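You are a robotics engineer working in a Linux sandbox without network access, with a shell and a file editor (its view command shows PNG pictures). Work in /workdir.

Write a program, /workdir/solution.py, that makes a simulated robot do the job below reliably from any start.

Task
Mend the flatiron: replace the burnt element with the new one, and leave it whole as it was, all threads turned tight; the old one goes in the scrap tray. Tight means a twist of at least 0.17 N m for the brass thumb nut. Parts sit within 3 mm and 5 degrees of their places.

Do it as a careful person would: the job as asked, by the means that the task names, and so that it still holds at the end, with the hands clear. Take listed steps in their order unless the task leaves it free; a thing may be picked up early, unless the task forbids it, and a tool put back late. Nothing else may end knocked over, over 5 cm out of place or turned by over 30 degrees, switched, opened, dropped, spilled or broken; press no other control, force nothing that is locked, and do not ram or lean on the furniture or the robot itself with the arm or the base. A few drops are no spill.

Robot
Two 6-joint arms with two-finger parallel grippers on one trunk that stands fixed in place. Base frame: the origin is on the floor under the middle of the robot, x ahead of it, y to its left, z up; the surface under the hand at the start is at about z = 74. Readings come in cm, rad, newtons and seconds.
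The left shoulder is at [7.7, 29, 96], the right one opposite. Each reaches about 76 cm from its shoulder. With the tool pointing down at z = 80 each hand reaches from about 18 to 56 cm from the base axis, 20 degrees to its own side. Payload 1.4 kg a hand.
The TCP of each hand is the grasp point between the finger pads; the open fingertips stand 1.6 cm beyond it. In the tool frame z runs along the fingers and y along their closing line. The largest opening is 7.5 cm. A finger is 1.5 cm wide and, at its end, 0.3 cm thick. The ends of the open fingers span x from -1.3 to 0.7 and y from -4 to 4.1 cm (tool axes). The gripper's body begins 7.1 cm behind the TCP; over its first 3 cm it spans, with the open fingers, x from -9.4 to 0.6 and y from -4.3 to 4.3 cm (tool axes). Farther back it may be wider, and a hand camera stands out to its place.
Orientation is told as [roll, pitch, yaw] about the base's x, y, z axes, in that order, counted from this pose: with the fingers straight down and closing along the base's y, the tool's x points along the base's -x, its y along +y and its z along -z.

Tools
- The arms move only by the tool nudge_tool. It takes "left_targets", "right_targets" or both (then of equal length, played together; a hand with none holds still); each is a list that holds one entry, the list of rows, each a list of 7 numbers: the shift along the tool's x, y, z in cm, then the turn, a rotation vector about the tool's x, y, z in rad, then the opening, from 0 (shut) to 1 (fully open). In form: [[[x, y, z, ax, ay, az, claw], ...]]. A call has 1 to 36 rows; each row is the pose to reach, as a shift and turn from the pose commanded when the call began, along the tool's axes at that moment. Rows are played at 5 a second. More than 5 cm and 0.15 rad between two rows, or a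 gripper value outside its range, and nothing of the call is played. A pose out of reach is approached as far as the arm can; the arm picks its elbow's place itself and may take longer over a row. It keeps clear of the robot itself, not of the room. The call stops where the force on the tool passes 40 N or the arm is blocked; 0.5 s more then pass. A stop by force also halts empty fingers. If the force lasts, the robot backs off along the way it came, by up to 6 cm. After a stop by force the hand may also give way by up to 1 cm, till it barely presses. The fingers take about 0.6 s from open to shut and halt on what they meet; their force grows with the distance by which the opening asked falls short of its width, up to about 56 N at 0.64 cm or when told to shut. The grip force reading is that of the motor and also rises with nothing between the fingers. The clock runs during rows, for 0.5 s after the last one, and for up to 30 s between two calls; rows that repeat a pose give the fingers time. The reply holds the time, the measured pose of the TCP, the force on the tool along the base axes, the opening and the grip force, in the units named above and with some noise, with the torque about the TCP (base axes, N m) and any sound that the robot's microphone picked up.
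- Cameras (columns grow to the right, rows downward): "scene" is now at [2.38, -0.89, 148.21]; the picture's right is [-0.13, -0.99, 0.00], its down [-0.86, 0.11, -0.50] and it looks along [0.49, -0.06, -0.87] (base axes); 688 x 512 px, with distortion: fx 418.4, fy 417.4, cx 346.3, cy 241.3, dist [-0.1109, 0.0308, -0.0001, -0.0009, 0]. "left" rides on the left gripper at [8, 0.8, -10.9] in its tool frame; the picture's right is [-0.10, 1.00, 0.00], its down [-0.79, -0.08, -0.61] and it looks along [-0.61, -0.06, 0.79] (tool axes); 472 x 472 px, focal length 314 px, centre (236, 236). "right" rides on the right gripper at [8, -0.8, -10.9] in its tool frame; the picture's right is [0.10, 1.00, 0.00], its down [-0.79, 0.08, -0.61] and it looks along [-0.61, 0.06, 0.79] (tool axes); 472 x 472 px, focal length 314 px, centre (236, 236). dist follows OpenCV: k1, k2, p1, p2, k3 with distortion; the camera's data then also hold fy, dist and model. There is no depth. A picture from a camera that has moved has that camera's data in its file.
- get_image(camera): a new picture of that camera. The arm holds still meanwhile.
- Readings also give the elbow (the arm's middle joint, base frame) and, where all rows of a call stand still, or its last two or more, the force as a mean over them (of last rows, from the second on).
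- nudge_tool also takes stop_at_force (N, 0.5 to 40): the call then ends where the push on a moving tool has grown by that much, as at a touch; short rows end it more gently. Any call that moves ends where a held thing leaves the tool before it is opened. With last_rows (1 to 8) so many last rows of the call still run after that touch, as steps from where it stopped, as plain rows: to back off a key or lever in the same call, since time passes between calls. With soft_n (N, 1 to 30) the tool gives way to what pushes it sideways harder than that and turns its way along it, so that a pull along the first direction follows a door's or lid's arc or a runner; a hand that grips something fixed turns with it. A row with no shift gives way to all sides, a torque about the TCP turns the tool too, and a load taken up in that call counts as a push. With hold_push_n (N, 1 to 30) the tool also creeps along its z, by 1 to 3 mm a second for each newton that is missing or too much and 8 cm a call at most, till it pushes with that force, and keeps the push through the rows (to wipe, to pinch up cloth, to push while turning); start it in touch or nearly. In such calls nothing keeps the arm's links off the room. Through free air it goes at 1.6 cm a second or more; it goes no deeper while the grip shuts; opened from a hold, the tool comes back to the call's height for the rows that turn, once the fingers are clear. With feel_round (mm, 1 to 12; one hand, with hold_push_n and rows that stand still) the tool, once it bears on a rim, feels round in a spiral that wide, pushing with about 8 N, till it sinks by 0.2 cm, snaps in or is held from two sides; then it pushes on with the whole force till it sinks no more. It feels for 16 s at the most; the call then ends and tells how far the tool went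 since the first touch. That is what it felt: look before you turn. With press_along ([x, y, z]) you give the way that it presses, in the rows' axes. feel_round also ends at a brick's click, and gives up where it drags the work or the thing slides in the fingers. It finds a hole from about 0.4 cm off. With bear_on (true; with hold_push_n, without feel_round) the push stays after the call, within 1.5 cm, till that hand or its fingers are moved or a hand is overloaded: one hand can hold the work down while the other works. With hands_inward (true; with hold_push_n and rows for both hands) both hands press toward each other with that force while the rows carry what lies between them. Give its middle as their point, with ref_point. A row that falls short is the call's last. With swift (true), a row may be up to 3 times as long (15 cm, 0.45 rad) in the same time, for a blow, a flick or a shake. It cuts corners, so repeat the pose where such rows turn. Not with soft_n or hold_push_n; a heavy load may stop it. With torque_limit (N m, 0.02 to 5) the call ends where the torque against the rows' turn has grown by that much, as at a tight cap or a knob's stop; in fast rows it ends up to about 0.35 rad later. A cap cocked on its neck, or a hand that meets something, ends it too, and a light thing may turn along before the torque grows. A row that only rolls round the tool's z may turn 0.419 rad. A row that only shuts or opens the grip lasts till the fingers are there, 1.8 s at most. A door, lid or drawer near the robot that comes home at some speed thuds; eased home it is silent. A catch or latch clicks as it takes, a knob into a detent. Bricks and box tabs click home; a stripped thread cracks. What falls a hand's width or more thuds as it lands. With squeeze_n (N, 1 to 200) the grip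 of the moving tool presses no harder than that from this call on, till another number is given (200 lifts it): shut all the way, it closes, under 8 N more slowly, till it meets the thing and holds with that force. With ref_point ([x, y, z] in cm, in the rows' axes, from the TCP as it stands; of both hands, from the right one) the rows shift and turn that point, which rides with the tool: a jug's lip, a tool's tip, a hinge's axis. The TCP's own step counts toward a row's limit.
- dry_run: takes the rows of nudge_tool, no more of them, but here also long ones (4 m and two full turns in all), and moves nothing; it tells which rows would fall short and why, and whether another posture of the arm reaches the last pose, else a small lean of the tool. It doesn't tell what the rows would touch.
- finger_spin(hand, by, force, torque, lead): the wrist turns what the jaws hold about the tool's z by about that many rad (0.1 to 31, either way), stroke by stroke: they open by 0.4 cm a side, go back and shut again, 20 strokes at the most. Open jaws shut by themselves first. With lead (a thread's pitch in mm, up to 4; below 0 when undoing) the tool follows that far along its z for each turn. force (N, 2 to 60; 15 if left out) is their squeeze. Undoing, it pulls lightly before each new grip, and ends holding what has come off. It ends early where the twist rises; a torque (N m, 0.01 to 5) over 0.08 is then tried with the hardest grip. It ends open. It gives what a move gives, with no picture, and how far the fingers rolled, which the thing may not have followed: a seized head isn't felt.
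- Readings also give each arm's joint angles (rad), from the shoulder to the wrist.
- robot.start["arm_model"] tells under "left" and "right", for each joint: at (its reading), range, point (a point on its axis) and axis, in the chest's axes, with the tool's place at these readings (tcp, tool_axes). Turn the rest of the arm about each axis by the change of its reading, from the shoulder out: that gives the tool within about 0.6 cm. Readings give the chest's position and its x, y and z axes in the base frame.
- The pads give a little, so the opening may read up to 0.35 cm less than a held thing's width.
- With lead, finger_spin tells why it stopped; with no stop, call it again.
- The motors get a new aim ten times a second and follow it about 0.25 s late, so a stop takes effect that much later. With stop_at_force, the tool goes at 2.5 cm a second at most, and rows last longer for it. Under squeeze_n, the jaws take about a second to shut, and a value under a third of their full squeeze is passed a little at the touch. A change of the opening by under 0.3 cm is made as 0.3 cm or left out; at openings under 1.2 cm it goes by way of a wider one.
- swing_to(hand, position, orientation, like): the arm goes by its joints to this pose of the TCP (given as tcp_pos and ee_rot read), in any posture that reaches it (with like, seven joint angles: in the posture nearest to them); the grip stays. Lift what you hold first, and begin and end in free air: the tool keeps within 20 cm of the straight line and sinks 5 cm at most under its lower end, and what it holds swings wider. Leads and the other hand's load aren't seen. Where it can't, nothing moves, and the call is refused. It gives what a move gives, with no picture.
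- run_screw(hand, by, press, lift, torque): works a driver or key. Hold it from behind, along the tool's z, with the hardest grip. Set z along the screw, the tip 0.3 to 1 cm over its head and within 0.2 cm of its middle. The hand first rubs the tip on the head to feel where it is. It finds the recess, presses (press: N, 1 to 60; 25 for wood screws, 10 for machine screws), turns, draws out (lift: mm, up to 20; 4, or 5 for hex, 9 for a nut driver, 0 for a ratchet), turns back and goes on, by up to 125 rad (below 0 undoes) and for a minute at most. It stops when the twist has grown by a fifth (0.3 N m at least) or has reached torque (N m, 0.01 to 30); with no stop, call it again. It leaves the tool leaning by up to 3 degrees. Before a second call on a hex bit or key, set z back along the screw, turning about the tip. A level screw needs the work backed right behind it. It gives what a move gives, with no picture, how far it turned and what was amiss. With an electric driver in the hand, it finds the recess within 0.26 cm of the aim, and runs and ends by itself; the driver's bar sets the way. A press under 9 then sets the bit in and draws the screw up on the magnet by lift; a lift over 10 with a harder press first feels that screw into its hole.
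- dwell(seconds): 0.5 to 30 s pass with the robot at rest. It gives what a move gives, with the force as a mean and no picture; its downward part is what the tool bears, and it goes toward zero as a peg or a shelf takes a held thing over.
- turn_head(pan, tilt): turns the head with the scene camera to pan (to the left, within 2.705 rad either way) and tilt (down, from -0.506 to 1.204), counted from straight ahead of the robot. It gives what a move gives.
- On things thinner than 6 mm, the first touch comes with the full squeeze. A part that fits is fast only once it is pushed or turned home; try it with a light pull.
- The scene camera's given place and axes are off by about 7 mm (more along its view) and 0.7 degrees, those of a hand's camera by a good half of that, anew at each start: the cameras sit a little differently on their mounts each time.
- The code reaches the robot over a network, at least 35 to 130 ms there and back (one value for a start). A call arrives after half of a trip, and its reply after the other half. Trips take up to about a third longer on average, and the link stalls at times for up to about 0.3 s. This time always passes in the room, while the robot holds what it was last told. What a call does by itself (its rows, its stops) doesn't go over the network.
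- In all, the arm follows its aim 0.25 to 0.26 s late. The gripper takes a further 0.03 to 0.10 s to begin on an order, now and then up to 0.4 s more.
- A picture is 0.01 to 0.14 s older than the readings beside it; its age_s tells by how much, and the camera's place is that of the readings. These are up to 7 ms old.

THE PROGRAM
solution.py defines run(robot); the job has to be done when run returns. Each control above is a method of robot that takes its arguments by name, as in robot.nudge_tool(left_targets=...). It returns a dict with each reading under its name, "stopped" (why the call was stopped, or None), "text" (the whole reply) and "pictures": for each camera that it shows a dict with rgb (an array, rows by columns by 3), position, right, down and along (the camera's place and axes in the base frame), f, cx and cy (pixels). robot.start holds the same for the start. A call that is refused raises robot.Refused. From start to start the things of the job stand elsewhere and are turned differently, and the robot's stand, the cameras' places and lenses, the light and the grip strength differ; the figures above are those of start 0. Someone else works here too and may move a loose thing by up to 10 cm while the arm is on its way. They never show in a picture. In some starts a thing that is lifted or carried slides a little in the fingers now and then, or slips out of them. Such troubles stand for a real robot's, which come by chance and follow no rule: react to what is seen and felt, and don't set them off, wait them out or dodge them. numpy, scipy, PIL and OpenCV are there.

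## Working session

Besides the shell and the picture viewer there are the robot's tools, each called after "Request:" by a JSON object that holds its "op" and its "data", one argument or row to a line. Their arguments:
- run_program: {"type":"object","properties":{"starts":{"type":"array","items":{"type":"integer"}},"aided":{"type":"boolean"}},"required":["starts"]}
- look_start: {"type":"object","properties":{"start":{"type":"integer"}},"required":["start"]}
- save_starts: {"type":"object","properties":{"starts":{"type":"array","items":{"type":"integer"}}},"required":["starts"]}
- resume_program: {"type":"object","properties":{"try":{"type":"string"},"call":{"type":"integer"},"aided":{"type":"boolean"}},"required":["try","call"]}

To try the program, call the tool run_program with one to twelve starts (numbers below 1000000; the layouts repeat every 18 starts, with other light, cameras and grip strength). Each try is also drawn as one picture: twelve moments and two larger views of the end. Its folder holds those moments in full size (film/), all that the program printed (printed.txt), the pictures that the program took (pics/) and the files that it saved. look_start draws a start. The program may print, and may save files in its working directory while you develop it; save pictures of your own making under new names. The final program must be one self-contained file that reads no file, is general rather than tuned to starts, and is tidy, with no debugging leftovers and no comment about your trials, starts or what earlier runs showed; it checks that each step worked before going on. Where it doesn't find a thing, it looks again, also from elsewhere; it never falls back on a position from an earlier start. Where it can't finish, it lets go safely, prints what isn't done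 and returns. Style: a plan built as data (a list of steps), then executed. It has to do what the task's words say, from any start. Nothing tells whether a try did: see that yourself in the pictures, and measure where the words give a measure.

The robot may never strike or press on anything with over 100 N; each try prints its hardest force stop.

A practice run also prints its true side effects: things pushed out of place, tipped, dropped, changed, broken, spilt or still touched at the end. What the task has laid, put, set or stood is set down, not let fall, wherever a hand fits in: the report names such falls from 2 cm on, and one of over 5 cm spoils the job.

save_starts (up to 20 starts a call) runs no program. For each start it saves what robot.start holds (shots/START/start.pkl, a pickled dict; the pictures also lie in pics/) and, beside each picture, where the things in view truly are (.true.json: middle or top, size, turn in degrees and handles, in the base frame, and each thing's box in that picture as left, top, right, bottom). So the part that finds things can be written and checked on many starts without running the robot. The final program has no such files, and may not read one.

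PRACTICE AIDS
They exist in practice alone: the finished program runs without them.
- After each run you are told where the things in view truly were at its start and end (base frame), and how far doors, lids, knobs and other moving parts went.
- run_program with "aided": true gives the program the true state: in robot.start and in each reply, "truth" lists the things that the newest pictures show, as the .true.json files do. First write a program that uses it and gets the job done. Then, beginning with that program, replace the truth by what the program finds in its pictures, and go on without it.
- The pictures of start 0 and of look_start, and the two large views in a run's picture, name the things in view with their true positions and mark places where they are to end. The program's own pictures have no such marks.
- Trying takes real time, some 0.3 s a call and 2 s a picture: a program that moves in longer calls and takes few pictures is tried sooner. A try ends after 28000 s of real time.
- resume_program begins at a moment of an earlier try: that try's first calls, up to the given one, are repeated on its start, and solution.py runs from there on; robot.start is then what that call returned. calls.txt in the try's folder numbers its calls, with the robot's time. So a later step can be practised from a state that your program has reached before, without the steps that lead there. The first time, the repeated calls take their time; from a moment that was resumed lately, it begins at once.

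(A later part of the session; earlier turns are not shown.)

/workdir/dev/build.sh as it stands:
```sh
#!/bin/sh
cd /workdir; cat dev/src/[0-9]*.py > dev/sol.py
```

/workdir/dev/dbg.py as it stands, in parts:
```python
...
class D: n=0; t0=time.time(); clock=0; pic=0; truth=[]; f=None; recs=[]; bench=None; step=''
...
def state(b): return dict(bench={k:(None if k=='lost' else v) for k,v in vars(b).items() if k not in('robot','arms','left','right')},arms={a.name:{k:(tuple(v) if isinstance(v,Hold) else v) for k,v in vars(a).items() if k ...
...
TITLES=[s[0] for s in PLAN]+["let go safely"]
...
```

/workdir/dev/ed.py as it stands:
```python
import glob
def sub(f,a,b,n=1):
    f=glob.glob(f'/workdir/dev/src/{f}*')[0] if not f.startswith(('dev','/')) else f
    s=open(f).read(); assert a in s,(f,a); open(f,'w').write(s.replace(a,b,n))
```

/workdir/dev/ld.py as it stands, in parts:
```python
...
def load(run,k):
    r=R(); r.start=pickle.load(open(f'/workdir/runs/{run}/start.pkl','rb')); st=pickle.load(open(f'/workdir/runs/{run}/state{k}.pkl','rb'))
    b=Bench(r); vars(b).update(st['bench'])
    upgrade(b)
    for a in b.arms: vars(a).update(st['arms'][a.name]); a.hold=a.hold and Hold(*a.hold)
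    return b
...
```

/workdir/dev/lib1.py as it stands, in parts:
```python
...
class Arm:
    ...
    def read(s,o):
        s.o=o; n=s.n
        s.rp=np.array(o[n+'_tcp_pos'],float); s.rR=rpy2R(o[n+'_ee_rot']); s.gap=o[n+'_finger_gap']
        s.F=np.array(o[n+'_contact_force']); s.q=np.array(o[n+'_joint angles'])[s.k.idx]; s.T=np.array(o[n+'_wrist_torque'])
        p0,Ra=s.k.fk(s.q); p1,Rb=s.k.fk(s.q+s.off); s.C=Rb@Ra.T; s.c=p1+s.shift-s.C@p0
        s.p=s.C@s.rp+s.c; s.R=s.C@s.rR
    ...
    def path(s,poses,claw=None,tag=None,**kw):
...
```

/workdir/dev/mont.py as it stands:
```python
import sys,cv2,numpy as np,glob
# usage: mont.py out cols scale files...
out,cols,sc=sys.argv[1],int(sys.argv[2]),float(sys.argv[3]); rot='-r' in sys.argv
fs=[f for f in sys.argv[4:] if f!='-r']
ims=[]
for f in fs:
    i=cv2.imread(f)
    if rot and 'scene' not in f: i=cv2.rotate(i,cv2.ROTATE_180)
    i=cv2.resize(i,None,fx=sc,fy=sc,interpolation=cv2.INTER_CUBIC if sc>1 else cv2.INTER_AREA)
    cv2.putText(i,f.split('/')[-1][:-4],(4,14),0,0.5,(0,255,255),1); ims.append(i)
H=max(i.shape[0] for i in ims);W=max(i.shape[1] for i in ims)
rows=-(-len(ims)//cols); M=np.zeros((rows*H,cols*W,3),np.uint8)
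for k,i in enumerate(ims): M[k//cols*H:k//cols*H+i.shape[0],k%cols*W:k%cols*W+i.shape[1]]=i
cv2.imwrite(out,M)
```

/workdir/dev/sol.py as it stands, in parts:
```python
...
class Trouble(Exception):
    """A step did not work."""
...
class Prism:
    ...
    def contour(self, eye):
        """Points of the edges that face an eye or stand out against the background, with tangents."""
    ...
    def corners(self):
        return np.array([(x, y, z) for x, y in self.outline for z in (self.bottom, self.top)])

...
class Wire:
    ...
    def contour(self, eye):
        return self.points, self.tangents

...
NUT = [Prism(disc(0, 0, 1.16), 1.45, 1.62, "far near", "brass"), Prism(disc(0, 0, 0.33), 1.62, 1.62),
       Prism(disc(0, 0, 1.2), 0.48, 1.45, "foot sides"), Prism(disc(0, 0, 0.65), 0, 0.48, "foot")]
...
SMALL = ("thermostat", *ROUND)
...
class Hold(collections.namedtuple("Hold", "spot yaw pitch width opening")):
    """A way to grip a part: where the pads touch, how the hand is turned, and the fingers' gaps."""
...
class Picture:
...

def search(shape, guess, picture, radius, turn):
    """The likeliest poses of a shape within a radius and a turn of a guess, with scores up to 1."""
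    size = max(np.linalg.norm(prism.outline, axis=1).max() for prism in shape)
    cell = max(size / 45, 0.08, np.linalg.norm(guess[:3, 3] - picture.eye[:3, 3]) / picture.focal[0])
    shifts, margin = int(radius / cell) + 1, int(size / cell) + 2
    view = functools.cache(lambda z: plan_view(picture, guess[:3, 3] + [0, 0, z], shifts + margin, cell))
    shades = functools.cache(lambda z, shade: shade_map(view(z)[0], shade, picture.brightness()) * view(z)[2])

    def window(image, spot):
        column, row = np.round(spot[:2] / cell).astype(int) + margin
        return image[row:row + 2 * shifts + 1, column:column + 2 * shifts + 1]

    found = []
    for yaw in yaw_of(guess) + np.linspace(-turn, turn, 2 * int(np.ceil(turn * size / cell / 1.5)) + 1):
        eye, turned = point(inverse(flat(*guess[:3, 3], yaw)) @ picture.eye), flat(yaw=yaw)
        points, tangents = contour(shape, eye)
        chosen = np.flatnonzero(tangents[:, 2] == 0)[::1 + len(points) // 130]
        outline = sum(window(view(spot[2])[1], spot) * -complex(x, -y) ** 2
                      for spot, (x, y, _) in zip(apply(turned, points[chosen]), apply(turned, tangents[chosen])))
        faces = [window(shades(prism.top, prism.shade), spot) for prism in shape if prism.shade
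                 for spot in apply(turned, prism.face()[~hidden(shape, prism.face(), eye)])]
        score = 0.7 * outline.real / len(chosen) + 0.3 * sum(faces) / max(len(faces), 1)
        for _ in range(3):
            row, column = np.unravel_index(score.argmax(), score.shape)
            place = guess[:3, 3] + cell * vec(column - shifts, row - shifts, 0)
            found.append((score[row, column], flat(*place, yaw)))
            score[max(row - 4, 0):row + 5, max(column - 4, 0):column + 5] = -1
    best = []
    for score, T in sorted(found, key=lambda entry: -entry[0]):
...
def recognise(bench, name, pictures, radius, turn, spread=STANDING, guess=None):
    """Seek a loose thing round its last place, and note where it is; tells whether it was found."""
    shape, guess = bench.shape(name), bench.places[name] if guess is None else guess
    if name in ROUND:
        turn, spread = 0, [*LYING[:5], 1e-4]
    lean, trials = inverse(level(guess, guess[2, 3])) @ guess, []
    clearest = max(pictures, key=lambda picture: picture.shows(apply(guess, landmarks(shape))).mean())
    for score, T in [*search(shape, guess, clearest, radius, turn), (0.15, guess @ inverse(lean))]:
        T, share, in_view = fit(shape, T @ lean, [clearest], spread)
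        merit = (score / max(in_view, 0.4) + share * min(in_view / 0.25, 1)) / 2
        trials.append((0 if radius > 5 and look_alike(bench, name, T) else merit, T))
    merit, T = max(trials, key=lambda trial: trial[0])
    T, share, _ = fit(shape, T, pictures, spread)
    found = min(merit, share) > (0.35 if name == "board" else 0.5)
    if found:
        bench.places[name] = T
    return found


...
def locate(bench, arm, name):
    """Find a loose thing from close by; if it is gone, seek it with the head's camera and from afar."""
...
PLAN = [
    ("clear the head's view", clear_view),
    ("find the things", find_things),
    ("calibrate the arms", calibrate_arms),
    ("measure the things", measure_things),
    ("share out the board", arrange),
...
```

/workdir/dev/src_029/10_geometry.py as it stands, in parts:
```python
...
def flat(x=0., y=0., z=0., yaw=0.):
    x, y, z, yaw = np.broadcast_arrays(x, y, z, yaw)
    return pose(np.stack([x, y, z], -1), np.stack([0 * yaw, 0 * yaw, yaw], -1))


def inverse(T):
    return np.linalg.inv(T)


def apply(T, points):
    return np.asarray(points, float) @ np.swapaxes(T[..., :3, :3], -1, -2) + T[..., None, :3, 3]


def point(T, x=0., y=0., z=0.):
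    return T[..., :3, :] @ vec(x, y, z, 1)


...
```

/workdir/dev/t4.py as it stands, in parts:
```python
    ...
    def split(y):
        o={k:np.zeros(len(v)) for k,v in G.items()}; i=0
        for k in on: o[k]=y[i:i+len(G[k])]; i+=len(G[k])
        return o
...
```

View /tmp/b.png

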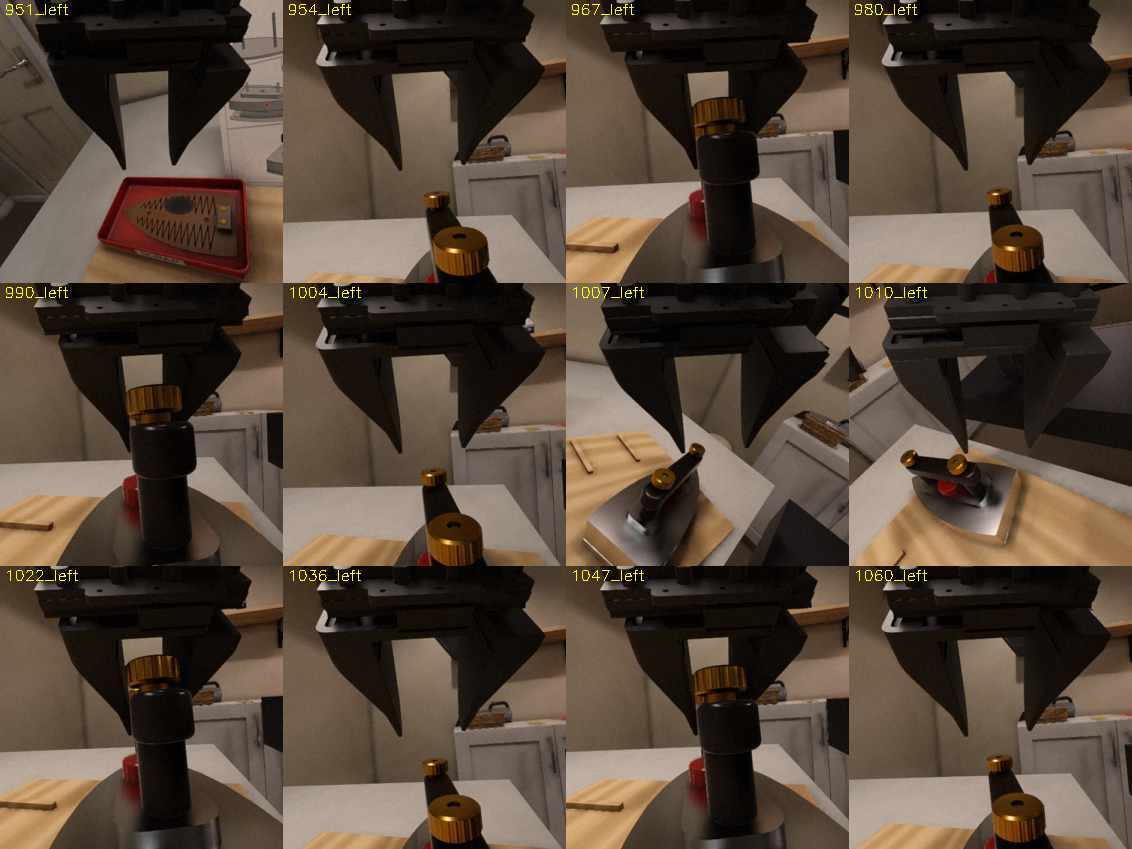

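```bash
cd /workdir; python - <<'EOF'
import glob,re,numpy as np
R=[]
for f in sorted(glob.glob('runs/02[0-9]_start*/log.txt')):
    L=open(f).read().split('\n'); step=''
    for i,l in enumerate(L):
        if 'STEP' in l or '====' in l: step=l
        if re.search(r'take/lift 7 ',l):
            def P(l):
                m=re.search(r'\[(\S+) (\S+) (\S+) y(\S+) t\[([^\]]*)\]\] lag \[([^\]]*)\]\[([^\]]*)\]',l); return np.array(m.groups()[:3],float),np.array(m[5].split(),float),np.array(m[6].split(),float),np.array(m[7].split(),float)
            p0,t0,_,_=P(L[i-1]); p,t,lag,la=P(l); p1,t1,lag1,la1=P(L[i+1]); a=l.split()[2]
            r=np.hypot(p[0]-7.7,p[1]-(29 if a=='l' else -29))
            R.append((r,f[6:8]+f[13:-8],a,np.hypot(*t0).round(),(p-p0).round(1),(p1-p0).round(1),np.hypot(*(t1-t0)).round(1)))
R.sort(key=lambda r:-r[0]); print(len(R))
for r in R[:14]+R[30::25]: print(round(r[0]),*r[1:])
EOF
python - <<'EOF'
import json,glob
for n in ('954','967'): print(json.load(open(glob.glob(f'/workdir/runs/029_start152/pics/{n}_left.json')[0])))
import os
print(sorted([os.path.basename(p)[:-4] for p in glob.glob('/workdir/runs/029_start152/pics/*.png')],key=lambda s:int(s.split('_')[0]))[-14:])
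EOF
python dev/mont.py view/m.png 4 0.6 -r runs/029_start150/pics/{595,600}_right.png runs/029_start153/pics/{600,606}_right.png; sed -n 540,563p runs/029_start150/calls.txt | awk '{printf "%s %s %s; ",$1,$2,substr($4,1,5)}'
```

```text
109
50 23t98 r 27.0 [-0.  -0.   0.5] [-0.2 -0.2  2.2] 1.2
49 20t44 r 27.0 [-0.1 -0.1  0.4] [-0.4 -0.5  1.1] 1.4
49 21t62 r 27.0 [-0.1 -0.1  0.5] [-0.4 -0.4  1.9] 1.3
46 25t123 r 20.0 [-0.1 -0.1  0.3] [-0.1 -0.2  1.4] 0.8
46 23t105 r 20.0 [-0.  -0.1  0.3] [-0.4 -0.3  1. ] 1.4
46 26t130 l 14.0 [ 0.1 -0.   0.3] [-0.1  0.2  0.8] 0.7
46 21t69 r 14.0 [0.1 0.  0.3] [-0.2 -0.2  1.2] 0.7
46 20t51 r 28.0 [-0.  -0.1  0.3] [-0.5 -0.4  0.9] 1.8
45 26t134 l 27.0 [ 0.  -0.1  0.3] [-0.5  0.2  0.8] 1.4
45 26t130 r 7.0 [0.  0.1 0.3] [-0.4 -0.2  0.8] 1.2
45 22t76 r 7.0 [-0.   0.1  0.3] [-0.4 -0.2  0.9] 1.4
45 26t133 r 13.0 [-0.   0.   0.2] [-0.1  0.   1.1] 0.5
45 25t122 r 13.0 [-0.   0.   0.2] [-0.8 -0.5  0.7] 2.3
45 21t61 r 20.0 [-0.   0.   0.3] [-0.3 -0.1  1. ] 0.8
41 22t84 r 7.0 [0.1 0.1 0.3] [-0.  -0.1  0.9] 0.4
33 25t119 r 0.0 [-0.   0.1  0.1] [-0.3 -0.1  1.1] 1.2
26 22t78 r 0.0 [0.1 0.  0.2] [0.2 0.  1.3] 0.1
20 20t47 r 1.0 [-0.  -0.1  0.1] [ 0.1 -0.   1.4] 0.5
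{'position': [29.82, -18.06, 91.35], 'right': [0.9858, 0.1355, 0.0992], 'down': [-0.1046, 0.0336, 0.994], 'along': [0.1314, -0.9902, 0.0474], 'f': 313.6, 'cx': 236.0, 'cy': 236.0, 'age_s': 0.046}
{'position': [29.11, -16.9, 87.09], 'right': [0.9889, 0.1192, 0.0886], 'down': [-0.0851, -0.0339, 0.9958], 'along': [0.1218, -0.9923, -0.0234], 'f': 313.6, 'cx': 236.0, 'cy': 236.0, 'age_s': 0.037}
['1036_left', '1047_left', '1060_left', '1070_left', '1082_left', '1085_left', '1088_left', '1103_left', '1116_left', '1127_left', '1129_left', '1139_left', '1144_right', '1147_right']
540 705.9 nudge; 541 706.6 nudge; 542 707.6 nudge; 543 708.7 nudge; 544 708.7 get_i; 545 712.3 nudge; 546 713.3 nudge; 547 713.4 get_i; 548 714.7 nudge; 549 715.5 nudge; 550 716.5 nudge; 551 720.0 nudge; 552 720.1 get_i; 553 721.3 nudge; 554 722.5 nudge; 555 723.4 nudge; 556 724.4 nudge; 557 725.2 nudge; 558 726.2 nudge; 559 727.4 nudge; 560 728.5 nudge; 561 732.5 nudge; 562 733.3 swing; 563 734.1 swing; 
```

View /workdir/view/m.png

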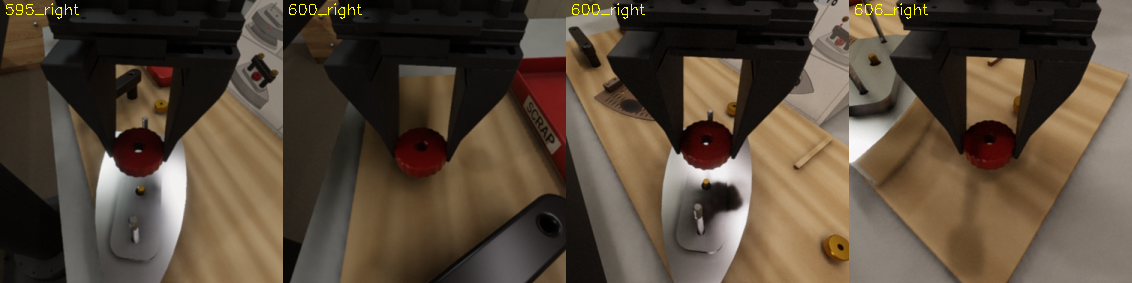

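```bash
cd /workdir
sed -n 60,200p dev/dbg.py | cut -c1-260; cat dev/mk.py
```

```text
def _(f,b,a):
    D.recs=[]; old=a.grasp; P=f(b,a)
    log('GRASP',a.held,'d',ss(step_between(old,a.grasp)),'nom',ss(step_between(inverse(a.hold.tool),a.grasp)),'share',np.array([r[1] for r in D.recs]),pp(a.pose@a.grasp),overlay('grasp '+a.held,[P],[(b.shape(a.held),P.tool@a.grasp)])); tlog(a.held); return P
@wrapf(None,'sits')
def _(f,b,name,pics):
    ok=f(b,name,pics); c='soleplate'; T,q,v=D.recs[-1]
    log('SITS',name,ok,ss(step_between(b.pose_of(name),T@b.on_root(name))),round(q,2),round(v,2),overlay('sits '+name,pics,[(b.shape(c,name),T)])); tlog(name,'soleplate'); return ok
@wrapf(None,'depth_on_studs')
def _(f,b,a):
    d=f(b,a)
    if getattr(D,'dn',0)!=D.n: D.dn=D.n; log('DEPTH',a.held,round(d,2),pp(inverse(b.places['soleplate']@SEATS[a.held])@a.pose@a.grasp)); tlog(a.held,'soleplate')
    return d
@wrapf(None,'lower')
def _(f,a,place,*x):
    try: return f(a,place,*x)
    finally: log('LOWER',a.held,pp(inverse(place)@a.pose@a.grasp)); tlog(a.held,'soleplate')
@wrapf(None,'wind_back')
def _(f,b,name,*x):
    o=f(b,name,*x); log('WIND',name,round(turns_out(b,name),2),pp(b.places['soleplate']),np.array(D.recs[-1][1:])); tlog(name,'soleplate'); return o
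@wrapf(None,'turn_tight')
def _(f,b,name):
    tlog(name); o=f(b,name); log('TIGHT',name,o); tlog(name,'soleplate'); return o
@wrapf(None,'recover')
def _(f,b,*x):
    log('RECOVER'); tlog(); D.fails=getattr(D,'fails',0)+1
    if D.fails>MAXFAIL: raise KeyboardInterrupt
    return f(b,*x)
@wrapf(Trouble,'__init__')
def _(f,s,*a): f(s,*a); log('TROUBLE',*a)
@wrapf(None,'carry_out')
def _(f,b,title,*x):
    D.bench=b; D.step=title; k=TITLES.index(title); log('STEP',k,title,int(time.time()-D.t0)); pickle.dump(state(b),open(f'state{k}.pkl','wb'))
    if k==STOP: raise KeyboardInterrupt
    if k==5: log('SPOTS',{n:pp(T) for n,T in b.spots.items()},[np.degrees(a.offsets) for a in b.arms])
    return f(b,title,*x)
TITLES=[s[0] for s in PLAN]+["let go safely"]
@wrapf(None,'run')
def _(f,robot):
    r=Proxy(robot)
    if RESUME:
        k,st,start=pickle.loads(base64.b64decode(RESUME)); r.start=start; D.n=st['n']; del PLAN[:k]
        for c in start['pictures'].values(): c['rgb']=np.zeros(c['rgb'],np.uint8)
        @wrapf(Bench,'__init__')
        def _(g,b,robot):
            g(b,robot); vars(b).update(st['bench'])
            for a in b.arms: vars(a).update(st['arms'][a.name]); a.hold=a.hold and Hold(*a.hold)
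    else: pickle.dump(robot.start,open('start.pkl','wb'))
    try: f(r)
    except KeyboardInterrupt: print('dev stop at',D.step)
    except Exception: log(traceback.format_exc()); print('CRASH',D.step,traceback.format_exc()[-300:])
    import resource; log('END',int(time.time()-D.t0),resource.getrusage(0).ru_maxrss//1000,'MB cpu',int(time.process_time()))
@wrapf(None,'sight_shaft')
def _(f,seat,P):
    T=f(seat,P); log('SHAFT',point(inverse(seat)@T),np.array([r[1]*r[2] for r in D.recs[-9:]]),overlay('shaft',[P],[([Prism(disc(0,0,.3),.8,.8)],T)])); tlog('thermostat','knob','soleplate'); return T
@wrapf(None,'recognise_nut')
def _(f,b,name,pics):
    D.recs=[]; ok=f(b,name,pics); R=D.recs[:50*len(pics)]; sh=np.array([r[1] for r in R]).reshape(50,-1); ti=np.degrees([tilt_of(r[0]) for r in R[::len(pics)]]); k=sh.mean(1).argmax(); T=b.places[name] if ok else R[k*len(pics)][0]
    log('NUT',name,ok,point(T,z=.81),'tilt',ti[k].round(),sh[k],'other',sh.mean(1)[abs(ti-ti[k])>25].max().round(2),overlay('nut',pics,[(NUT,T)])); tlog(name); return ok
@wrapf(None,'element_clings')
def _(f,*a): o=f(*a); log('CLINGS',o,D.recs[-1][1]); return o
@wrapf(None,'take')
def _(f,b,a,name,hold): log('TAKE',a.name,name,round(hold.yaw,1),round(hold.pitch,2),round(float(hold_ease(b,a,name,hold,b.pose_of(name))),1)); return f(b,a,name,hold)
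@wrapf(None,'feel_tip')
def _(f,*a): log('FEEL'); f(*a); log('FELT')
# python dev/mk.py [stop=K] [fail=N] [resume=run:step]  -> solution.py with dev layer
import sys,os,pickle,base64
o=dict(a.split('=') for a in sys.argv[1:]); os.system('sh /workdir/dev/build.sh'); R=None
if 'resume' in o:
    run,k=o['resume'].split(':'); st=pickle.load(open(f'runs/{run}/state{k}.pkl','rb')); start=pickle.load(open(f'runs/{o.get("base",run)}/start.pkl','rb'))
    for c in start['pictures'].values(): c['rgb']=c['rgb'].shape
    R=base64.b64encode(pickle.dumps((int(k),st,start))); print('resume call',st['n'])
open('solution.py','w').write(open('dev/sol.py').read()+f'\nSTOP={o.get("stop")}; MAXFAIL={o.get("fail",99)}; RESUME={R}\n'+open('dev/dbg.py').read()+(open(o['extra']).read() if 'extra' in o else ''))
```

```bash
cd /workdir; python - <<'EOF'
import sys; sys.path.insert(0,'/workdir/dev')
from ed import sub
if 'stateR' not in open('dev/dbg.py').read():
    sub('dev/dbg.py',"""    if D.fails>MAXFAIL:""","""    pickle.dump(dict(state(b),k=TITLES.index(D.step),lost=b.lost and (b.lost[0].name,b.lost[1])),open(f'stateR{D.fails}.pkl','wb'))
    if D.fails>MAXFAIL:""")
    sub('dev/dbg.py',"""a.hold=a.hold and Hold(*a.hold)
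    else:""","""a.hold=a.hold and Hold(*a.hold)
            if 'lost' in st:
                b.lost=st['lost'] and (getattr(b,st['lost'][0]),st['lost'][1]); t,act,*x=PLAN[0]; once=[1]
                def first(*a):
                    if once: once.pop(); raise Trouble('resumed')
                    return act(*a)
                PLAN[0]=(t,first,*x)
    else:""")
    sub('dev/mk.py',"(int(k),st,start)","(st['k'] if 'k' in st else int(k),st,start)")
EOF
cp dev/sol.py solution_029_clean.py; python dev/mk.py fail=4; python -m py_compile solution.py
```

```text
(no output)
```

Request:
{"op": "run_program", "data": {
  "starts": [146,151,152,150],
  "aided": true
}}

```text
start 146: the program ran to its end; ended at 1217 s after 926 calls; force stops 0; side effects: none; picture: runs/030_start146/film.png
truly, at the start (base frame, cm): soleplate middle [38.6, -1.7, 80.9], turned -89.0 degrees; new element middle [44.7, -38.4, 76.6], turned -89.0 degrees; chrome cover middle [38.6, -1.7, 78.0], turned -89.0 degrees; red heat knob middle [38.5, -0.8, 80.9], turned -89.0 degrees; black iron handle middle [38.5, -0.5, 82.9], turned -89.0 degrees; brass thumb nut middle [38.5, 3.9, 86.3], turned -89.0 degrees; brass thumb nut middle [38.6, -5.5, 86.3], turned -89.0 degrees; scrap top [42.3, 20.9, 75.3], turned -89.0 degrees; iron repair board middle [34.0, -8.3, 74.8], turned -89.0 degrees; scrap tray middle [42.3, 20.9, 76.3], turned -89.0 degrees; iron leaflet middle [59.7, -7.7, 87.3], turned -89.0 degrees
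truly, at the end (base frame, cm): soleplate middle [38.2, -1.5, 80.9], turned -89.0 degrees; chrome cover middle [38.2, -1.5, 78.0], turned -89.0 degrees; red heat knob middle [38.2, -0.5, 80.9], turned 75.0 degrees; black iron handle middle [38.1, -0.3, 82.9], turned -89.0 degrees; brass thumb nut middle [38.1, 4.1, 86.3], turned -96.0 degrees; brass thumb nut middle [38.3, -5.3, 86.3], turned -69.0 degrees; burnt element middle [42.5, 21.0, 76.2], turned 91.0 degrees; scrap top [42.3, 20.9, 75.3], turned -89.0 degrees; scrap tray middle [42.3, 20.9, 76.3], turned -89.0 degrees; iron repair board middle [34.0, -8.3, 74.8], turned -89.0 degrees
Couldn't put on the knob: the knob has been moved.
The iron is mended.

start 151: the program ran to its end; ended at 1195 s after 934 calls; force stops 0; side effects: none; picture: runs/030_start151/film.png
truly, at the start (base frame, cm): soleplate middle [49.0, -13.1, 80.9], turned -85.0 degrees; new element middle [58.3, -47.9, 76.6], turned -90.0 degrees; chrome cover middle [49.0, -13.1, 78.0], turned -85.0 degrees; red heat knob middle [49.0, -12.1, 80.9], turned -85.0 degrees; black iron handle middle [48.9, -11.9, 82.9], turned -85.0 degrees; brass thumb nut middle [48.5, -7.5, 86.3], turned -85.0 degrees; brass thumb nut middle [49.4, -16.8, 86.3], turned -85.0 degrees; scrap top [57.2, 11.4, 75.3], turned -90.0 degrees; iron repair board middle [48.3, -17.6, 74.8], turned -90.0 degrees; scrap tray middle [57.2, 11.4, 76.3], turned -90.0 degrees
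truly, at the end (base frame, cm): soleplate middle [48.9, -13.0, 80.9], turned -84.0 degrees; chrome cover middle [48.8, -13.1, 78.0], turned -84.0 degrees; red heat knob middle [48.9, -12.2, 80.9], turned -85.0 degrees; black iron handle middle [48.8, -11.9, 82.9], turned -84.0 degrees; brass thumb nut middle [48.3, -7.4, 86.3], turned -89.0 degrees; brass thumb nut middle [49.2, -16.8, 86.3], turned -65.0 degrees; burnt element middle [57.7, 11.3, 76.2], turned -89.0 degrees; scrap top [57.2, 11.4, 75.3], turned -90.0 degrees; iron repair board middle [48.3, -17.6, 74.8], turned -90.0 degrees
The iron is mended.

start 152: the program ran to its end; ended at 1188 s after 926 calls; force stops 0; side effects: none; picture: runs/030_start152/film.png
truly, at the start (base frame, cm): soleplate middle [45.9, 2.5, 80.9], turned -98.0 degrees; new element middle [47.0, -32.7, 76.6], turned -94.0 degrees; chrome cover middle [45.9, 2.5, 78.0], turned -98.0 degrees; red heat knob middle [46.1, 3.4, 80.9], turned -98.0 degrees; black iron handle middle [46.1, 3.6, 82.9], turned -98.0 degrees; brass thumb nut middle [46.7, 8.0, 86.3], turned -98.0 degrees; brass thumb nut middle [45.4, -1.3, 86.3], turned -98.0 degrees; scrap top [50.6, 26.5, 75.3], turned -94.0 degrees; iron repair board middle [39.3, -1.7, 74.8], turned -94.0 degrees; scrap tray middle [50.6, 26.5, 76.3], turned -94.0 degrees; iron leaflet middle [65.0, -3.7, 87.3], turned -94.0 degrees
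truly, at the end (base frame, cm): soleplate middle [45.9, 2.7, 80.9], turned -98.0 degrees; chrome cover middle [45.9, 2.8, 78.0], turned -98.0 degrees; red heat knob middle [45.8, 3.7, 80.9], turned -98.0 degrees; black iron handle middle [46.1, 3.8, 82.9], turned -98.0 degrees; brass thumb nut middle [46.6, 8.3, 86.3], turned -109.0 degrees; brass thumb nut middle [45.4, -1.0, 86.3], turned -104.0 degrees; burnt element middle [50.9, 26.6, 76.2], turned -94.0 degrees; scrap top [50.6, 26.5, 75.3], turned -94.0 degrees; scrap tray middle [50.6, 26.5, 76.3], turned -94.0 degrees
Couldn't put on the handle: the right arm was stopped: stopped in row 1 (right hand): the held thing left the tool; the commanded pose is now the measured one.
The iron is mended.

start 150: the program ran to its end; ended at 1236 s after 959 calls; force stops 0; side effects: none; picture: runs/030_start150/film.png
truly, at the start (base frame, cm): soleplate middle [42.1, -13.1, 80.9], turned -45.0 degrees; new element middle [54.9, -47.5, 76.6], turned -88.0 degrees; chrome cover middle [42.1, -13.1, 78.0], turned -45.0 degrees; red heat knob middle [41.5, -12.4, 80.9], turned -45.0 degrees; black iron handle middle [41.3, -12.2, 82.9], turned -45.0 degrees; brass thumb nut middle [38.1, -9.1, 86.3], turned -45.0 degrees; brass thumb nut middle [44.8, -15.7, 86.3], turned -45.0 degrees; scrap top [51.6, 11.7, 75.3], turned -88.0 degrees; iron repair board middle [43.7, -17.6, 74.8], turned -88.0 degrees; scrap tray middle [51.6, 11.7, 76.3], turned -88.0 degrees; iron leaflet middle [69.4, -16.6, 87.3], turned -88.0 degrees
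truly, at the end (base frame, cm): soleplate middle [42.2, -13.1, 80.9], turned -45.0 degrees; chrome cover middle [42.2, -13.1, 78.0], turned -45.0 degrees; red heat knob middle [41.5, -12.4, 80.9], turned -46.0 degrees; black iron handle middle [41.4, -12.2, 82.9], turned -45.0 degrees; brass thumb nut middle [38.2, -9.1, 86.3], turned -56.0 degrees; brass thumb nut middle [44.9, -15.7, 86.3], turned -37.0 degrees; burnt element middle [51.9, 11.4, 76.2], turned -88.0 degrees; scrap top [51.6, 11.7, 75.3], turned -88.0 degrees; iron repair board middle [43.7, -17.6, 74.8], turned -88.0 degrees; scrap tray middle [51.6, 11.7, 76.3], turned -88.0 degrees
Couldn't tighten the rear nut: the fingers missed the rear nut.
The iron is mended.
```

```bash
cd /workdir; grep "T red heat knob" runs/030_start146/log.txt | awk '{k=int($7*0)" "int($10/4); if(k!=p)print; p=k}' | cut -c1-100 | head -14; n=$(grep -n "TROUBLE" runs/030_start150/log.txt | head -1 | cut -d: -f1); sed -n "$((n-22)),$((n+3))p" runs/030_start150/log.txt | cut -c1-200; python - <<'EOF'
import glob,re,numpy as np,collections
R=collections.defaultdict(list)
for f in sorted(glob.glob('runs/0[23][0-9]_start*/log.txt')):
    if f[5:8]<'022': continue
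    for l in open(f):
        if ' STEP ' in l: step=' '.join(l.split()[4:-1])
        m=re.search(r'SEE (.*?) (True|False).* score \[(.*?)\] share \[(.*?)\] view \[(.*?)\]',l)
        if m:
            sc,sh,v=(np.array(x.split(),float) for x in m.groups()[2:]); sc=np.r_[sc,.15]
            merit=((sc/np.maximum(v[:-1],.4)+sh[:-1]*np.minimum(v[:-1]/.25,1))/2).max()
            R[step,m[1]].append((min(merit,sh[-1]),merit,sh[-1]))
for k,v in R.items():
    v=np.array(v)
    if np.percentile(v[:,0],10)<.64 and len(v)>15 and k[1]!='board': print(k,len(v),np.sort(v[:,1])[:8].round(2),np.sort(v[:,2])[:8].round(2),np.median(v[:,1:],0).round(2))
EOF
```

```text
 318  460.8       T red heat knob [26.9, -20.6, 84.0] -103.0 0 [83.4, 84.7]
 321  466.3       T red heat knob [30.0, 11.8, 78.8] -35.0 1 [78.2, 79.5]
 538  715.6       T red heat knob [21.7, 6.4, 75.5] -36.0 0 [74.9, 76.2]
 566  751.5       T red heat knob [21.4, 6.6, 78.4] -35.0 0 [77.8, 79.1]
 568  757.8       T red heat knob [29.8, 11.4, 78.3] 130.0 0 [77.7, 79.0]
 593  791.5       T red heat knob [26.9, -20.3, 87.8] 62.0 1 [87.1, 88.5]
 925 1210.1       T red heat knob [38.2, -0.5, 80.9] 75.0 0 [80.3, 81.6]
 720  939.2    r carry_out/screw_on/turn_tight 1 [31.80 -28.79 87.83 y-159.7 t[0.  0.8]] lag [-0.    0.18  1.13][ 0.2 -0.1  3.3] F [0.5, 2.5, 7.7] tw 0.34 g 2.3 54.9
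 721  940.2    r carry_out/screw_on/turn_tight 2 [31.74 -28.82 87.88 y-159.5 t[-0.1  0.8]] lag [-0.06 -0.02  0.05][-0.   0.1  0.1] F [0.4, 1.1, -2.5] tw 0.05 g 2.3 54.9
 721  940.2 TIGHT front nut True
 721  940.2       T soleplate [33.8, -25.5, 80.9] -122.0 0 [74.9, 86.9]
 721  940.2       T brass thumb nut [36.1, -55.5, 75.7] -121.0 0 [74.9, 76.5]
 721  940.2       T brass thumb nut [31.8, -28.7, 86.3] -114.0 0 [85.5, 87.1]
 722  941.1    r run/carry_out/screw_on/set_fingers 1 [31.75 -28.81 87.87 y-159.6 t[-0.1  0.8]] lag [-0.05 -0.02  0.04][-0.   0.1  0.1] F [0.8, 0.7, -0.7] tw -0.01 g 3.81 0.1
 723  942.3    r run/carry_out/screw_on/glide/steer 3 [31.72 -28.80 89.93 y-159.5 t[-0.4  0.8]] lag [-0.08 -0.01 -0.15][0.  0.4 0.2] F [-0.6, 0.4, -0.6] tw 0.0 g 3.81 0.1
 724  943.6    r run/carry_out/screw_on/glide/steer 3 [31.78 -28.83 92.36 y-159.5 t[-0.3  0.8]] lag [-0.06 -0.02 -0.17][0.  0.6 0.2] F [-0.8, 0.4, -1.7] tw -0.01 g 3.81 0.1
 724  943.6 STEP 21 tighten the rear nut 1671
 724  943.6 TAKE right rear nut 1.6 0 2.5
 725  946.4    r ke/reach_for/look_down_on/travel/swing 11 [36.25 -55.33 81.93 y136.0 t[ 0.4 -0.1]] lag [0.28 0.06 0.31][ 0.  -0.3  0.7] F [0.7, 1.1, 0.1] tw 0.0 g 3.81 0.1
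 726  947.1    r reach_for/look_down_on/glance/snapshot 1 [36.26 -55.34 81.94 y136.0 t[ 0.4 -0.1]] lag [0.29 0.05 0.32][ 0.  -0.3  0.7] F [-0.1, 0.3, -0.6] tw 0.04 g 3.81 0.0
 727  947.1 SEE rear nut True [35.87 -55.39 74.97 y-134.7 t[-0.1  0.1]] d [-0.1   0.01 -0.  ][ 0.  0. -0.] score [0.7  0.45 0.42] share [0.79 0.26 0.82 0.8  0.8 ] view [1. 1. 1. 1. 1.] 0.0s o0727_see_
 727  947.1       T brass thumb nut [36.1, -55.5, 75.7] -121.0 0 [74.9, 76.5]
 727  947.1       T brass thumb nut [31.8, -28.7, 86.3] -114.0 0 [85.5, 87.1]
 728  948.1    r thread_on/take/reach_for/glide/steer 1 [36.08 -55.61 81.85 y135.3 t[ 0.5 -0.2]] lag [ 0.4  -0.15  0.53][-0.1 -0.8  0.6] F [0.1, 0.2, 0.8] tw -0.01 g 3.81 0.0
 729  948.8    r thread_on/take/reach_for/glide/steer 1 [35.80 -55.47 81.50 y135.0 t[-0.1 -0.2]] lag [ 0.28 -0.17  0.34][-0.1 -0.5  0.3] F [0.8, -1.5, -0.5] tw -0.01 g 3.81 0.0
 730  950.0    r thread_on/take/reach_for/glide/steer 3 [35.80 -55.42 79.43 y135.0 t[-0.2 -0.1]] lag [ 0.25 -0.16  0.47][-0.1 -0.3  0.2] F [0.6, -0.3, 0.2] tw -0.04 g 3.81 0.1
 731  951.2    r thread_on/take/reach_for/glide/steer 3 [35.83 -55.41 77.17 y135.0 t[ 0.1 -0.2]] lag [ 0.21 -0.19  0.51][-0.1 -0.3 -0.1] F [-0.4, 0.0, 0.5] tw -0.03 g 3.81 0.1
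 732  952.8    r rew_on/thread_on/take/grip/set_fingers 1 [35.71 -55.35 76.83 y135.2 t[-0.1 -0.2]] lag [ 0.09 -0.14  0.18][-0.1 -0.1  0. ] F [-0.1, -0.4, 0.1] tw 0.02 g 0.0 42.0
 733  953.7    r rew_on/thread_on/take/grip/set_fingers 1 [35.65 -55.30 76.81 y135.2 t[-0.2 -0.1]] lag [ 0.03 -0.08  0.16][-0.  -0.   0.1] F [0.1, 0.3, 0.7] tw 0.0 g 3.81 0.0
 733  953.7 TROUBLE the fingers missed the rear nut
 733  953.7 RECOVER
 733  953.7       T soleplate [33.8, -25.5, 80.9] -122.0 0 [74.9, 86.9]
 733  953.7       T new element [33.9, -25.3, 76.6] -121.0 0 [75.7, 77.6]
('put on the cover', 'cover') 92 [0.25 0.26 0.34 0.39 0.42 0.43 0.44 0.44] [0.17 0.21 0.22 0.27 0.28 0.29 0.3  0.3 ] [0.58 0.6 ]
('put on the handle', 'handle') 45 [0.16 0.28 0.31 0.4  0.4  0.74 0.76 0.77] [0.12 0.18 0.33 0.36 0.37 0.74 0.83 0.85] [0.9  0.93]
('tighten the rear nut', 'rear nut') 50 [0.46 0.48 0.52 0.59 0.61 0.62 0.62 0.67] [0.28 0.49 0.68 0.68 0.71 0.72 0.73 0.73] [0.83 0.88]
('set the knob askew', 'knob') 114 [0.22 0.24 0.26 0.26 0.29 0.29 0.3  0.32] [0.13 0.16 0.17 0.17 0.18 0.21 0.21 0.22] [0.53 0.43]
('set the knob askew', 'soleplate') 33 [0.44 0.58 0.58 0.6  0.6  0.6  0.61 0.62] [0.47 0.52 0.56 0.59 0.62 0.68 0.71 0.71] [0.68 0.78]
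('undo the front nut', 'front nut') 27 [0.34 0.38 0.39 0.4  0.42 0.42 0.42 0.42] [0.35 0.35 0.42 0.46 0.47 0.47 0.48 0.49] [0.46 0.59]
('put on the thermostat', 'thermostat') 76 [0.14 0.15 0.16 0.19 0.2  0.21 0.22 0.23] [0.1  0.12 0.13 0.13 0.14 0.18 0.25 0.27] [0.56 0.58]
('put on the thermostat', 'soleplate') 48 [0.11 0.12 0.12 0.12 0.13 0.14 0.14 0.14] [0.08 0.08 0.1  0.1  0.1  0.1  0.11 0.13] [0.81 0.89]
```

```bash
cd /workdir; python - <<'EOF'
import glob,re,numpy as np,collections
R=collections.defaultdict(lambda:collections.defaultdict(list))
for f in sorted(glob.glob('runs/0[23][0-9]_start*/log.txt')):
    if f[5:8]<'022': continue
    for l in open(f):
        if ' STEP ' in l: step=' '.join(l.split()[4:-1])
        m=re.search(r'SEE (.*?) (True|False).* score \[(.*?)\] share \[(.*?)\] view \[(.*?)\]',l)
        if m:
            sc,sh,v=(np.array(x.split(),float) for x in m.groups()[2:]); sc=np.r_[sc,.15]
            merit=((sc/np.maximum(v[:-1],.4)+sh[:-1]*np.minimum(v[:-1]/.25,1))/2).max()
            R[step,m[1]][f[6:8]+f[13:-8]].append(f'{merit*100:.0f}/{sh[-1]*100:.0f}')
for k in [('put on the cover','cover'),('put on the knob','soleplate'),('put on the cover','soleplate'),('put on the handle','soleplate')]:
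    print(k,len(R[k]),'; '.join(r+' '+' '.join(v) for r,v in R[k].items() if min(int(x) for y in v for x in y.split('/'))<(52 if k[1]=='cover' else 58)))
EOF
```

```text
('put on the cover', 'cover') 36 22t88 34/29 42/27 79/80 81/56 81/87; 22t89 77/87 50/32 58/60 46/44 49/40 47/38 50/34 43/28 58/59 44/35 48/40 54/49 50/45 44/35 58/60 50/34 49/41 50/34 50/36 44/40 58/60 49/40 53/48 48/47 50/36 48/36 58/62 44/30 44/34 55/55 50/38 47/34 57/58 48/32 53/53 48/30 47/35 58/59 49/46 56/50 48/43 56/55 48/31; 25t121 26/17 39/22 82/84 88/92 86/89 84/89 85/95; 26t133 25/21 77/76 71/80
('put on the knob', 'soleplate') 31 26t130 54/83 79/87
('put on the cover', 'soleplate') 36 22t89 73/89 50/35 43/32 50/33 47/28 48/33 49/35 42/27
('put on the handle', 'soleplate') 31 22t88 51/65 81/82
```

```bash
cd /workdir; for r in runs/026_start1{25,27,28,29,30,31,32,33} runs/030_*; do awk '/STEP 18/{p=1} /STEP 19/{p=0} p&&/SEE soleplate/{print; exit}' $r/log.txt | sed 's/.* d \[/[/' | cut -c1-150; done; python - <<'EOF'
import json
for f in ('029_start150/pics/595','029_start153/pics/600'): print(json.load(open(f'/workdir/runs/{f}_right.json')))
EOF
grep -h SPOTS runs/030_start150/log.txt | cut -c1-150
```

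```text
[ 0.16 -0.07  0.02][-0.1 -0.5  0.2] score [0.6  0.52 0.48] share [0.96 0.5  0.42 0.96 0.95] view [0.91 0.9  0.88 0.91 0.91] 0.3s o0636_see_soleplate
[ 0.17 -0.    0.08][-0.1  0.1  0.1] score [0.79 0.66 0.62] share [0.98 0.58 0.5  0.98 0.98] view [0.91 0.93 0.9  0.91 0.91] 0.3s o0554_see_soleplate
[ 0.24 -0.02  0.06][-0.2  0.  -0. ] score [0.68 0.56 0.56] share [0.98 0.5  0.57 0.98 0.98] view [0.88 0.88 0.87 0.88 0.88] 0.3s o0575_see_soleplate
[ 0.36 -0.01 -0.06][ 0.  -0.2  0.1] score [0.73 0.62 0.61] share [0.91 0.47 0.5  0.91 0.91] view [0.88 0.87 0.88 0.88 0.88] 0.3s o0574_see_soleplate
[ 0.23 -0.08 -0.01][ 0.  -0.3  0.1] score [0.76 0.65 0.62] share [0.97 0.47 0.39 0.97 0.96] view [0.9  0.91 0.89 0.9  0.9 ] 0.3s o0622_see_soleplate
[ 0.18 -0.11  0.07][-0.2 -0.1  0.2] score [0.73 0.61 0.57] share [0.96 0.5  0.54 0.97 0.97] view [0.83 0.85 0.83 0.83 0.83] 0.3s o0717_see_soleplate
[ 0.18 -0.12  0.02][-0.1 -0.5  0.2] score [0.73 0.62 0.59] share [0.95 0.49 0.91 0.95 0.96] view [0.89 0.91 0.89 0.89 0.89] 0.3s o0680_see_soleplate
[ 0.29 -0.11 -0.04][-0.3 -0.4  0.2] score [0.68 0.61 0.61] share [0.83 0.45 0.39 0.83 0.87] view [0.87 0.88 0.87 0.87 0.88] 0.3s o0602_see_soleplate
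[-0.03  0.02 -0.02][ 0.2  0.1 -0.1] score [0.45 0.45 0.41] share [0.75 0.33 0.32 0.74 0.75] view [0.65 0.62 0.58 0.65 0.64] 0.3s o0593_see_soleplate
[ 0.01  0.05 -0.01][-0.1  0.   0.1] score [0.46 0.43 0.41] share [0.79 0.3  0.8  0.8  0.8 ] view [0.64 0.59 0.65 0.65 0.65] 0.4s o0547_see_soleplate
[-0.03  0.03 -0.  ][-0.1  0.  -0. ] score [0.42 0.42 0.38] share [0.28 0.88 0.38 0.88 0.88] view [0.56 0.64 0.63 0.64 0.64] 0.3s o0596_see_soleplate
[ 0.01  0.03 -0.03][ 0.1 -0.1  0. ] score [0.42 0.41 0.4 ] share [0.43 0.27 0.81 0.8  0.8 ] view [0.63 0.56 0.64 0.64 0.64] 0.3s o0547_see_soleplate
{'position': [31.37, -28.74, 100.1], 'right': [-0.9422, 0.3337, 0.0279], 'down': [0.2848, 0.7547, 0.5911], 'along': [0.1762, 0.5649, -0.8062], 'f': 313.6, 'cx': 236.0, 'cy': 236.0, 'age_s': 0.045}
{'position': [23.79, -44.28, 99.79], 'right': [-0.8318, 0.5547, 0.0174], 'down': [0.4449, 0.6479, 0.6184], 'along': [0.3317, 0.5221, -0.7857], 'f': 313.6, 'cx': 236.0, 'cy': 236.0, 'age_s': 0.035}
  94  136.3 SPOTS {'new element': '[54.93 -47.62 75.78 y-87.6 t[-0.3 -0.4]]', 'soleplate': '[33.79 -25.65 74.90 y-121.3 t[0. 0.]]', 'plate': '[42.60 -
```

```bash
cd /workdir; cat dev/src/10_geometry.py | grep -A4 -E "def (upright|level|yaw_of|tilt_of|apart|apply|flat|point)\b"; cat > /tmp/e3.py <<'EOF'
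import sys; sys.path.insert(0,'/workdir/dev')
from ed import sub
sub('30','''def search(shape, guess, picture, radius, turn):
    """The likeliest poses of a shape within a radius and a turn of a guess, with scores up to 1."""
    size = max(np.linalg.norm(prism.outline, axis=1).max() for prism in shape)
''','''def search(shape, guess, picture, radius, turn, lie=np.eye(4)):
    """The likeliest spots of a shape in this lie, within a radius and a turn of a guess, with scores up to 1."""
    size = max(np.linalg.norm(apply(lie, prism.corners())[:, :2], axis=1).max() for prism in shape)
''')
sub('30','''        eye, turned = point(inverse(flat(*guess[:3, 3], yaw)) @ picture.eye), flat(yaw=yaw)
        points, tangents = contour(shape, eye)
        chosen = np.flatnonzero(tangents[:, 2] == 0)[::1 + len(points) // 130]
        outline = sum(window(view(spot[2])[1], spot) * -complex(x, -y) ** 2
                      for spot, (x, y, _) in zip(apply(turned, points[chosen]), apply(turned, tangents[chosen])))
        faces = [window(shades(prism.top, prism.shade), spot) for prism in shape if prism.shade
''','''        eye, turned = point(inverse(flat(*guess[:3, 3], yaw) @ lie) @ picture.eye), flat(yaw=yaw) @ lie
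        points, tangents = (apply(turned, column) for column in contour(shape, eye))
        chosen = np.flatnonzero(np.abs(tangents[:, 2]) < 0.5)[::1 + len(points) // 130]
        outline = sum(window(view(round(spot[2], 1))[1], spot) * -complex(x, -y) ** 2
                      for spot, (x, y, _) in zip(points[chosen], tangents[chosen]))
        faces = [window(shades(round(spot[2], 1), prism.shade), spot) for prism in shape if prism.shade
''')
sub('60','''    for score, T in [*search(shape, guess, clearest, radius, turn), (0.15, guess @ inverse(lean))]:
''','''    candidates = search(shape, guess, clearest, radius, turn)
    for score, T in [*candidates, (candidates[-1][0], guess @ inverse(lean))]:
''')
EOF
python /tmp/e3.py; sh dev/build.sh; grep -c " NUT " runs/0[12]*/log.txt | grep -v ":0" | sed 's/runs.//; s/.log.txt//; s/_start/:/' | tr '\n' ' '; cat dev/moved.py | head -20
```

```text
def flat(x=0., y=0., z=0., yaw=0.):
    x, y, z, yaw = np.broadcast_arrays(x, y, z, yaw)
    return pose(np.stack([x, y, z], -1), np.stack([0 * yaw, 0 * yaw, yaw], -1))


--
def apply(T, points):
    return np.asarray(points, float) @ np.swapaxes(T[..., :3, :3], -1, -2) + T[..., None, :3, 3]


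def point(T, x=0., y=0., z=0.):
    return T[..., :3, :] @ vec(x, y, z, 1)


def yaw_of(T):
    return np.arctan2(T[..., 1, 0], T[..., 0, 0])


def tilt_of(T):
    return np.arccos(np.clip(T[..., 2, 2], -1, 1))


def upright(T):
    return tilt_of(T) < 0.35


def level(T, z):
    """The upright pose at height z that has the place and the heading of T."""
    return flat(T[0, 3], T[1, 3], z, yaw_of(T))


--
def apart(A, B):
    return np.linalg.norm(A[..., :2, 3] - B[..., :2, 3], axis=-1)


def downward(x, y, z, yaw=0., pitch=0., roll=0.):
021:54:5 021:55:2 021:56:14 021:57:9 021:61:3 021:62:20 021:68:5 021:69:2 021:71:5 023:91:15 025:110:21 025:124:10 026:125:5 026:127:12 026:128:10 026:129:20 026:130:9 026:131:6 026:132:4 026:133:15 # when did the leaflet / board / tray move
import sys,pickle,numpy as np
def shots(run):
    f=open(f'/workdir/runs/{run}/shots.pkl','rb')
    import glob,os
    fs=sorted([x for x in glob.glob(f'/workdir/runs/{run}/pics/*t.png') if '/000_' not in x],key=lambda x:int(os.path.basename(x).split('_')[0]))
    while 1:
        try: yield dict(pickle.load(f),file=fs.pop(0) if fs else None)
        except EOFError: return
if __name__=='__main__':
  for run in sys.argv[1:]:
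    last={}
    for s in shots(run):
        for t in s['truth'] or []:
            if t['name'] in('iron leaflet','iron repair board','scrap tray'):
                c=np.array(t['centre']); l=last.get(t['name'])
                if l and np.abs(c-l[0]).max()>.15: print(run,t['name'],l[1],'->',s['n'],s['step'],l[0],c)
                last[t['name']]=(c,s['n'])
```

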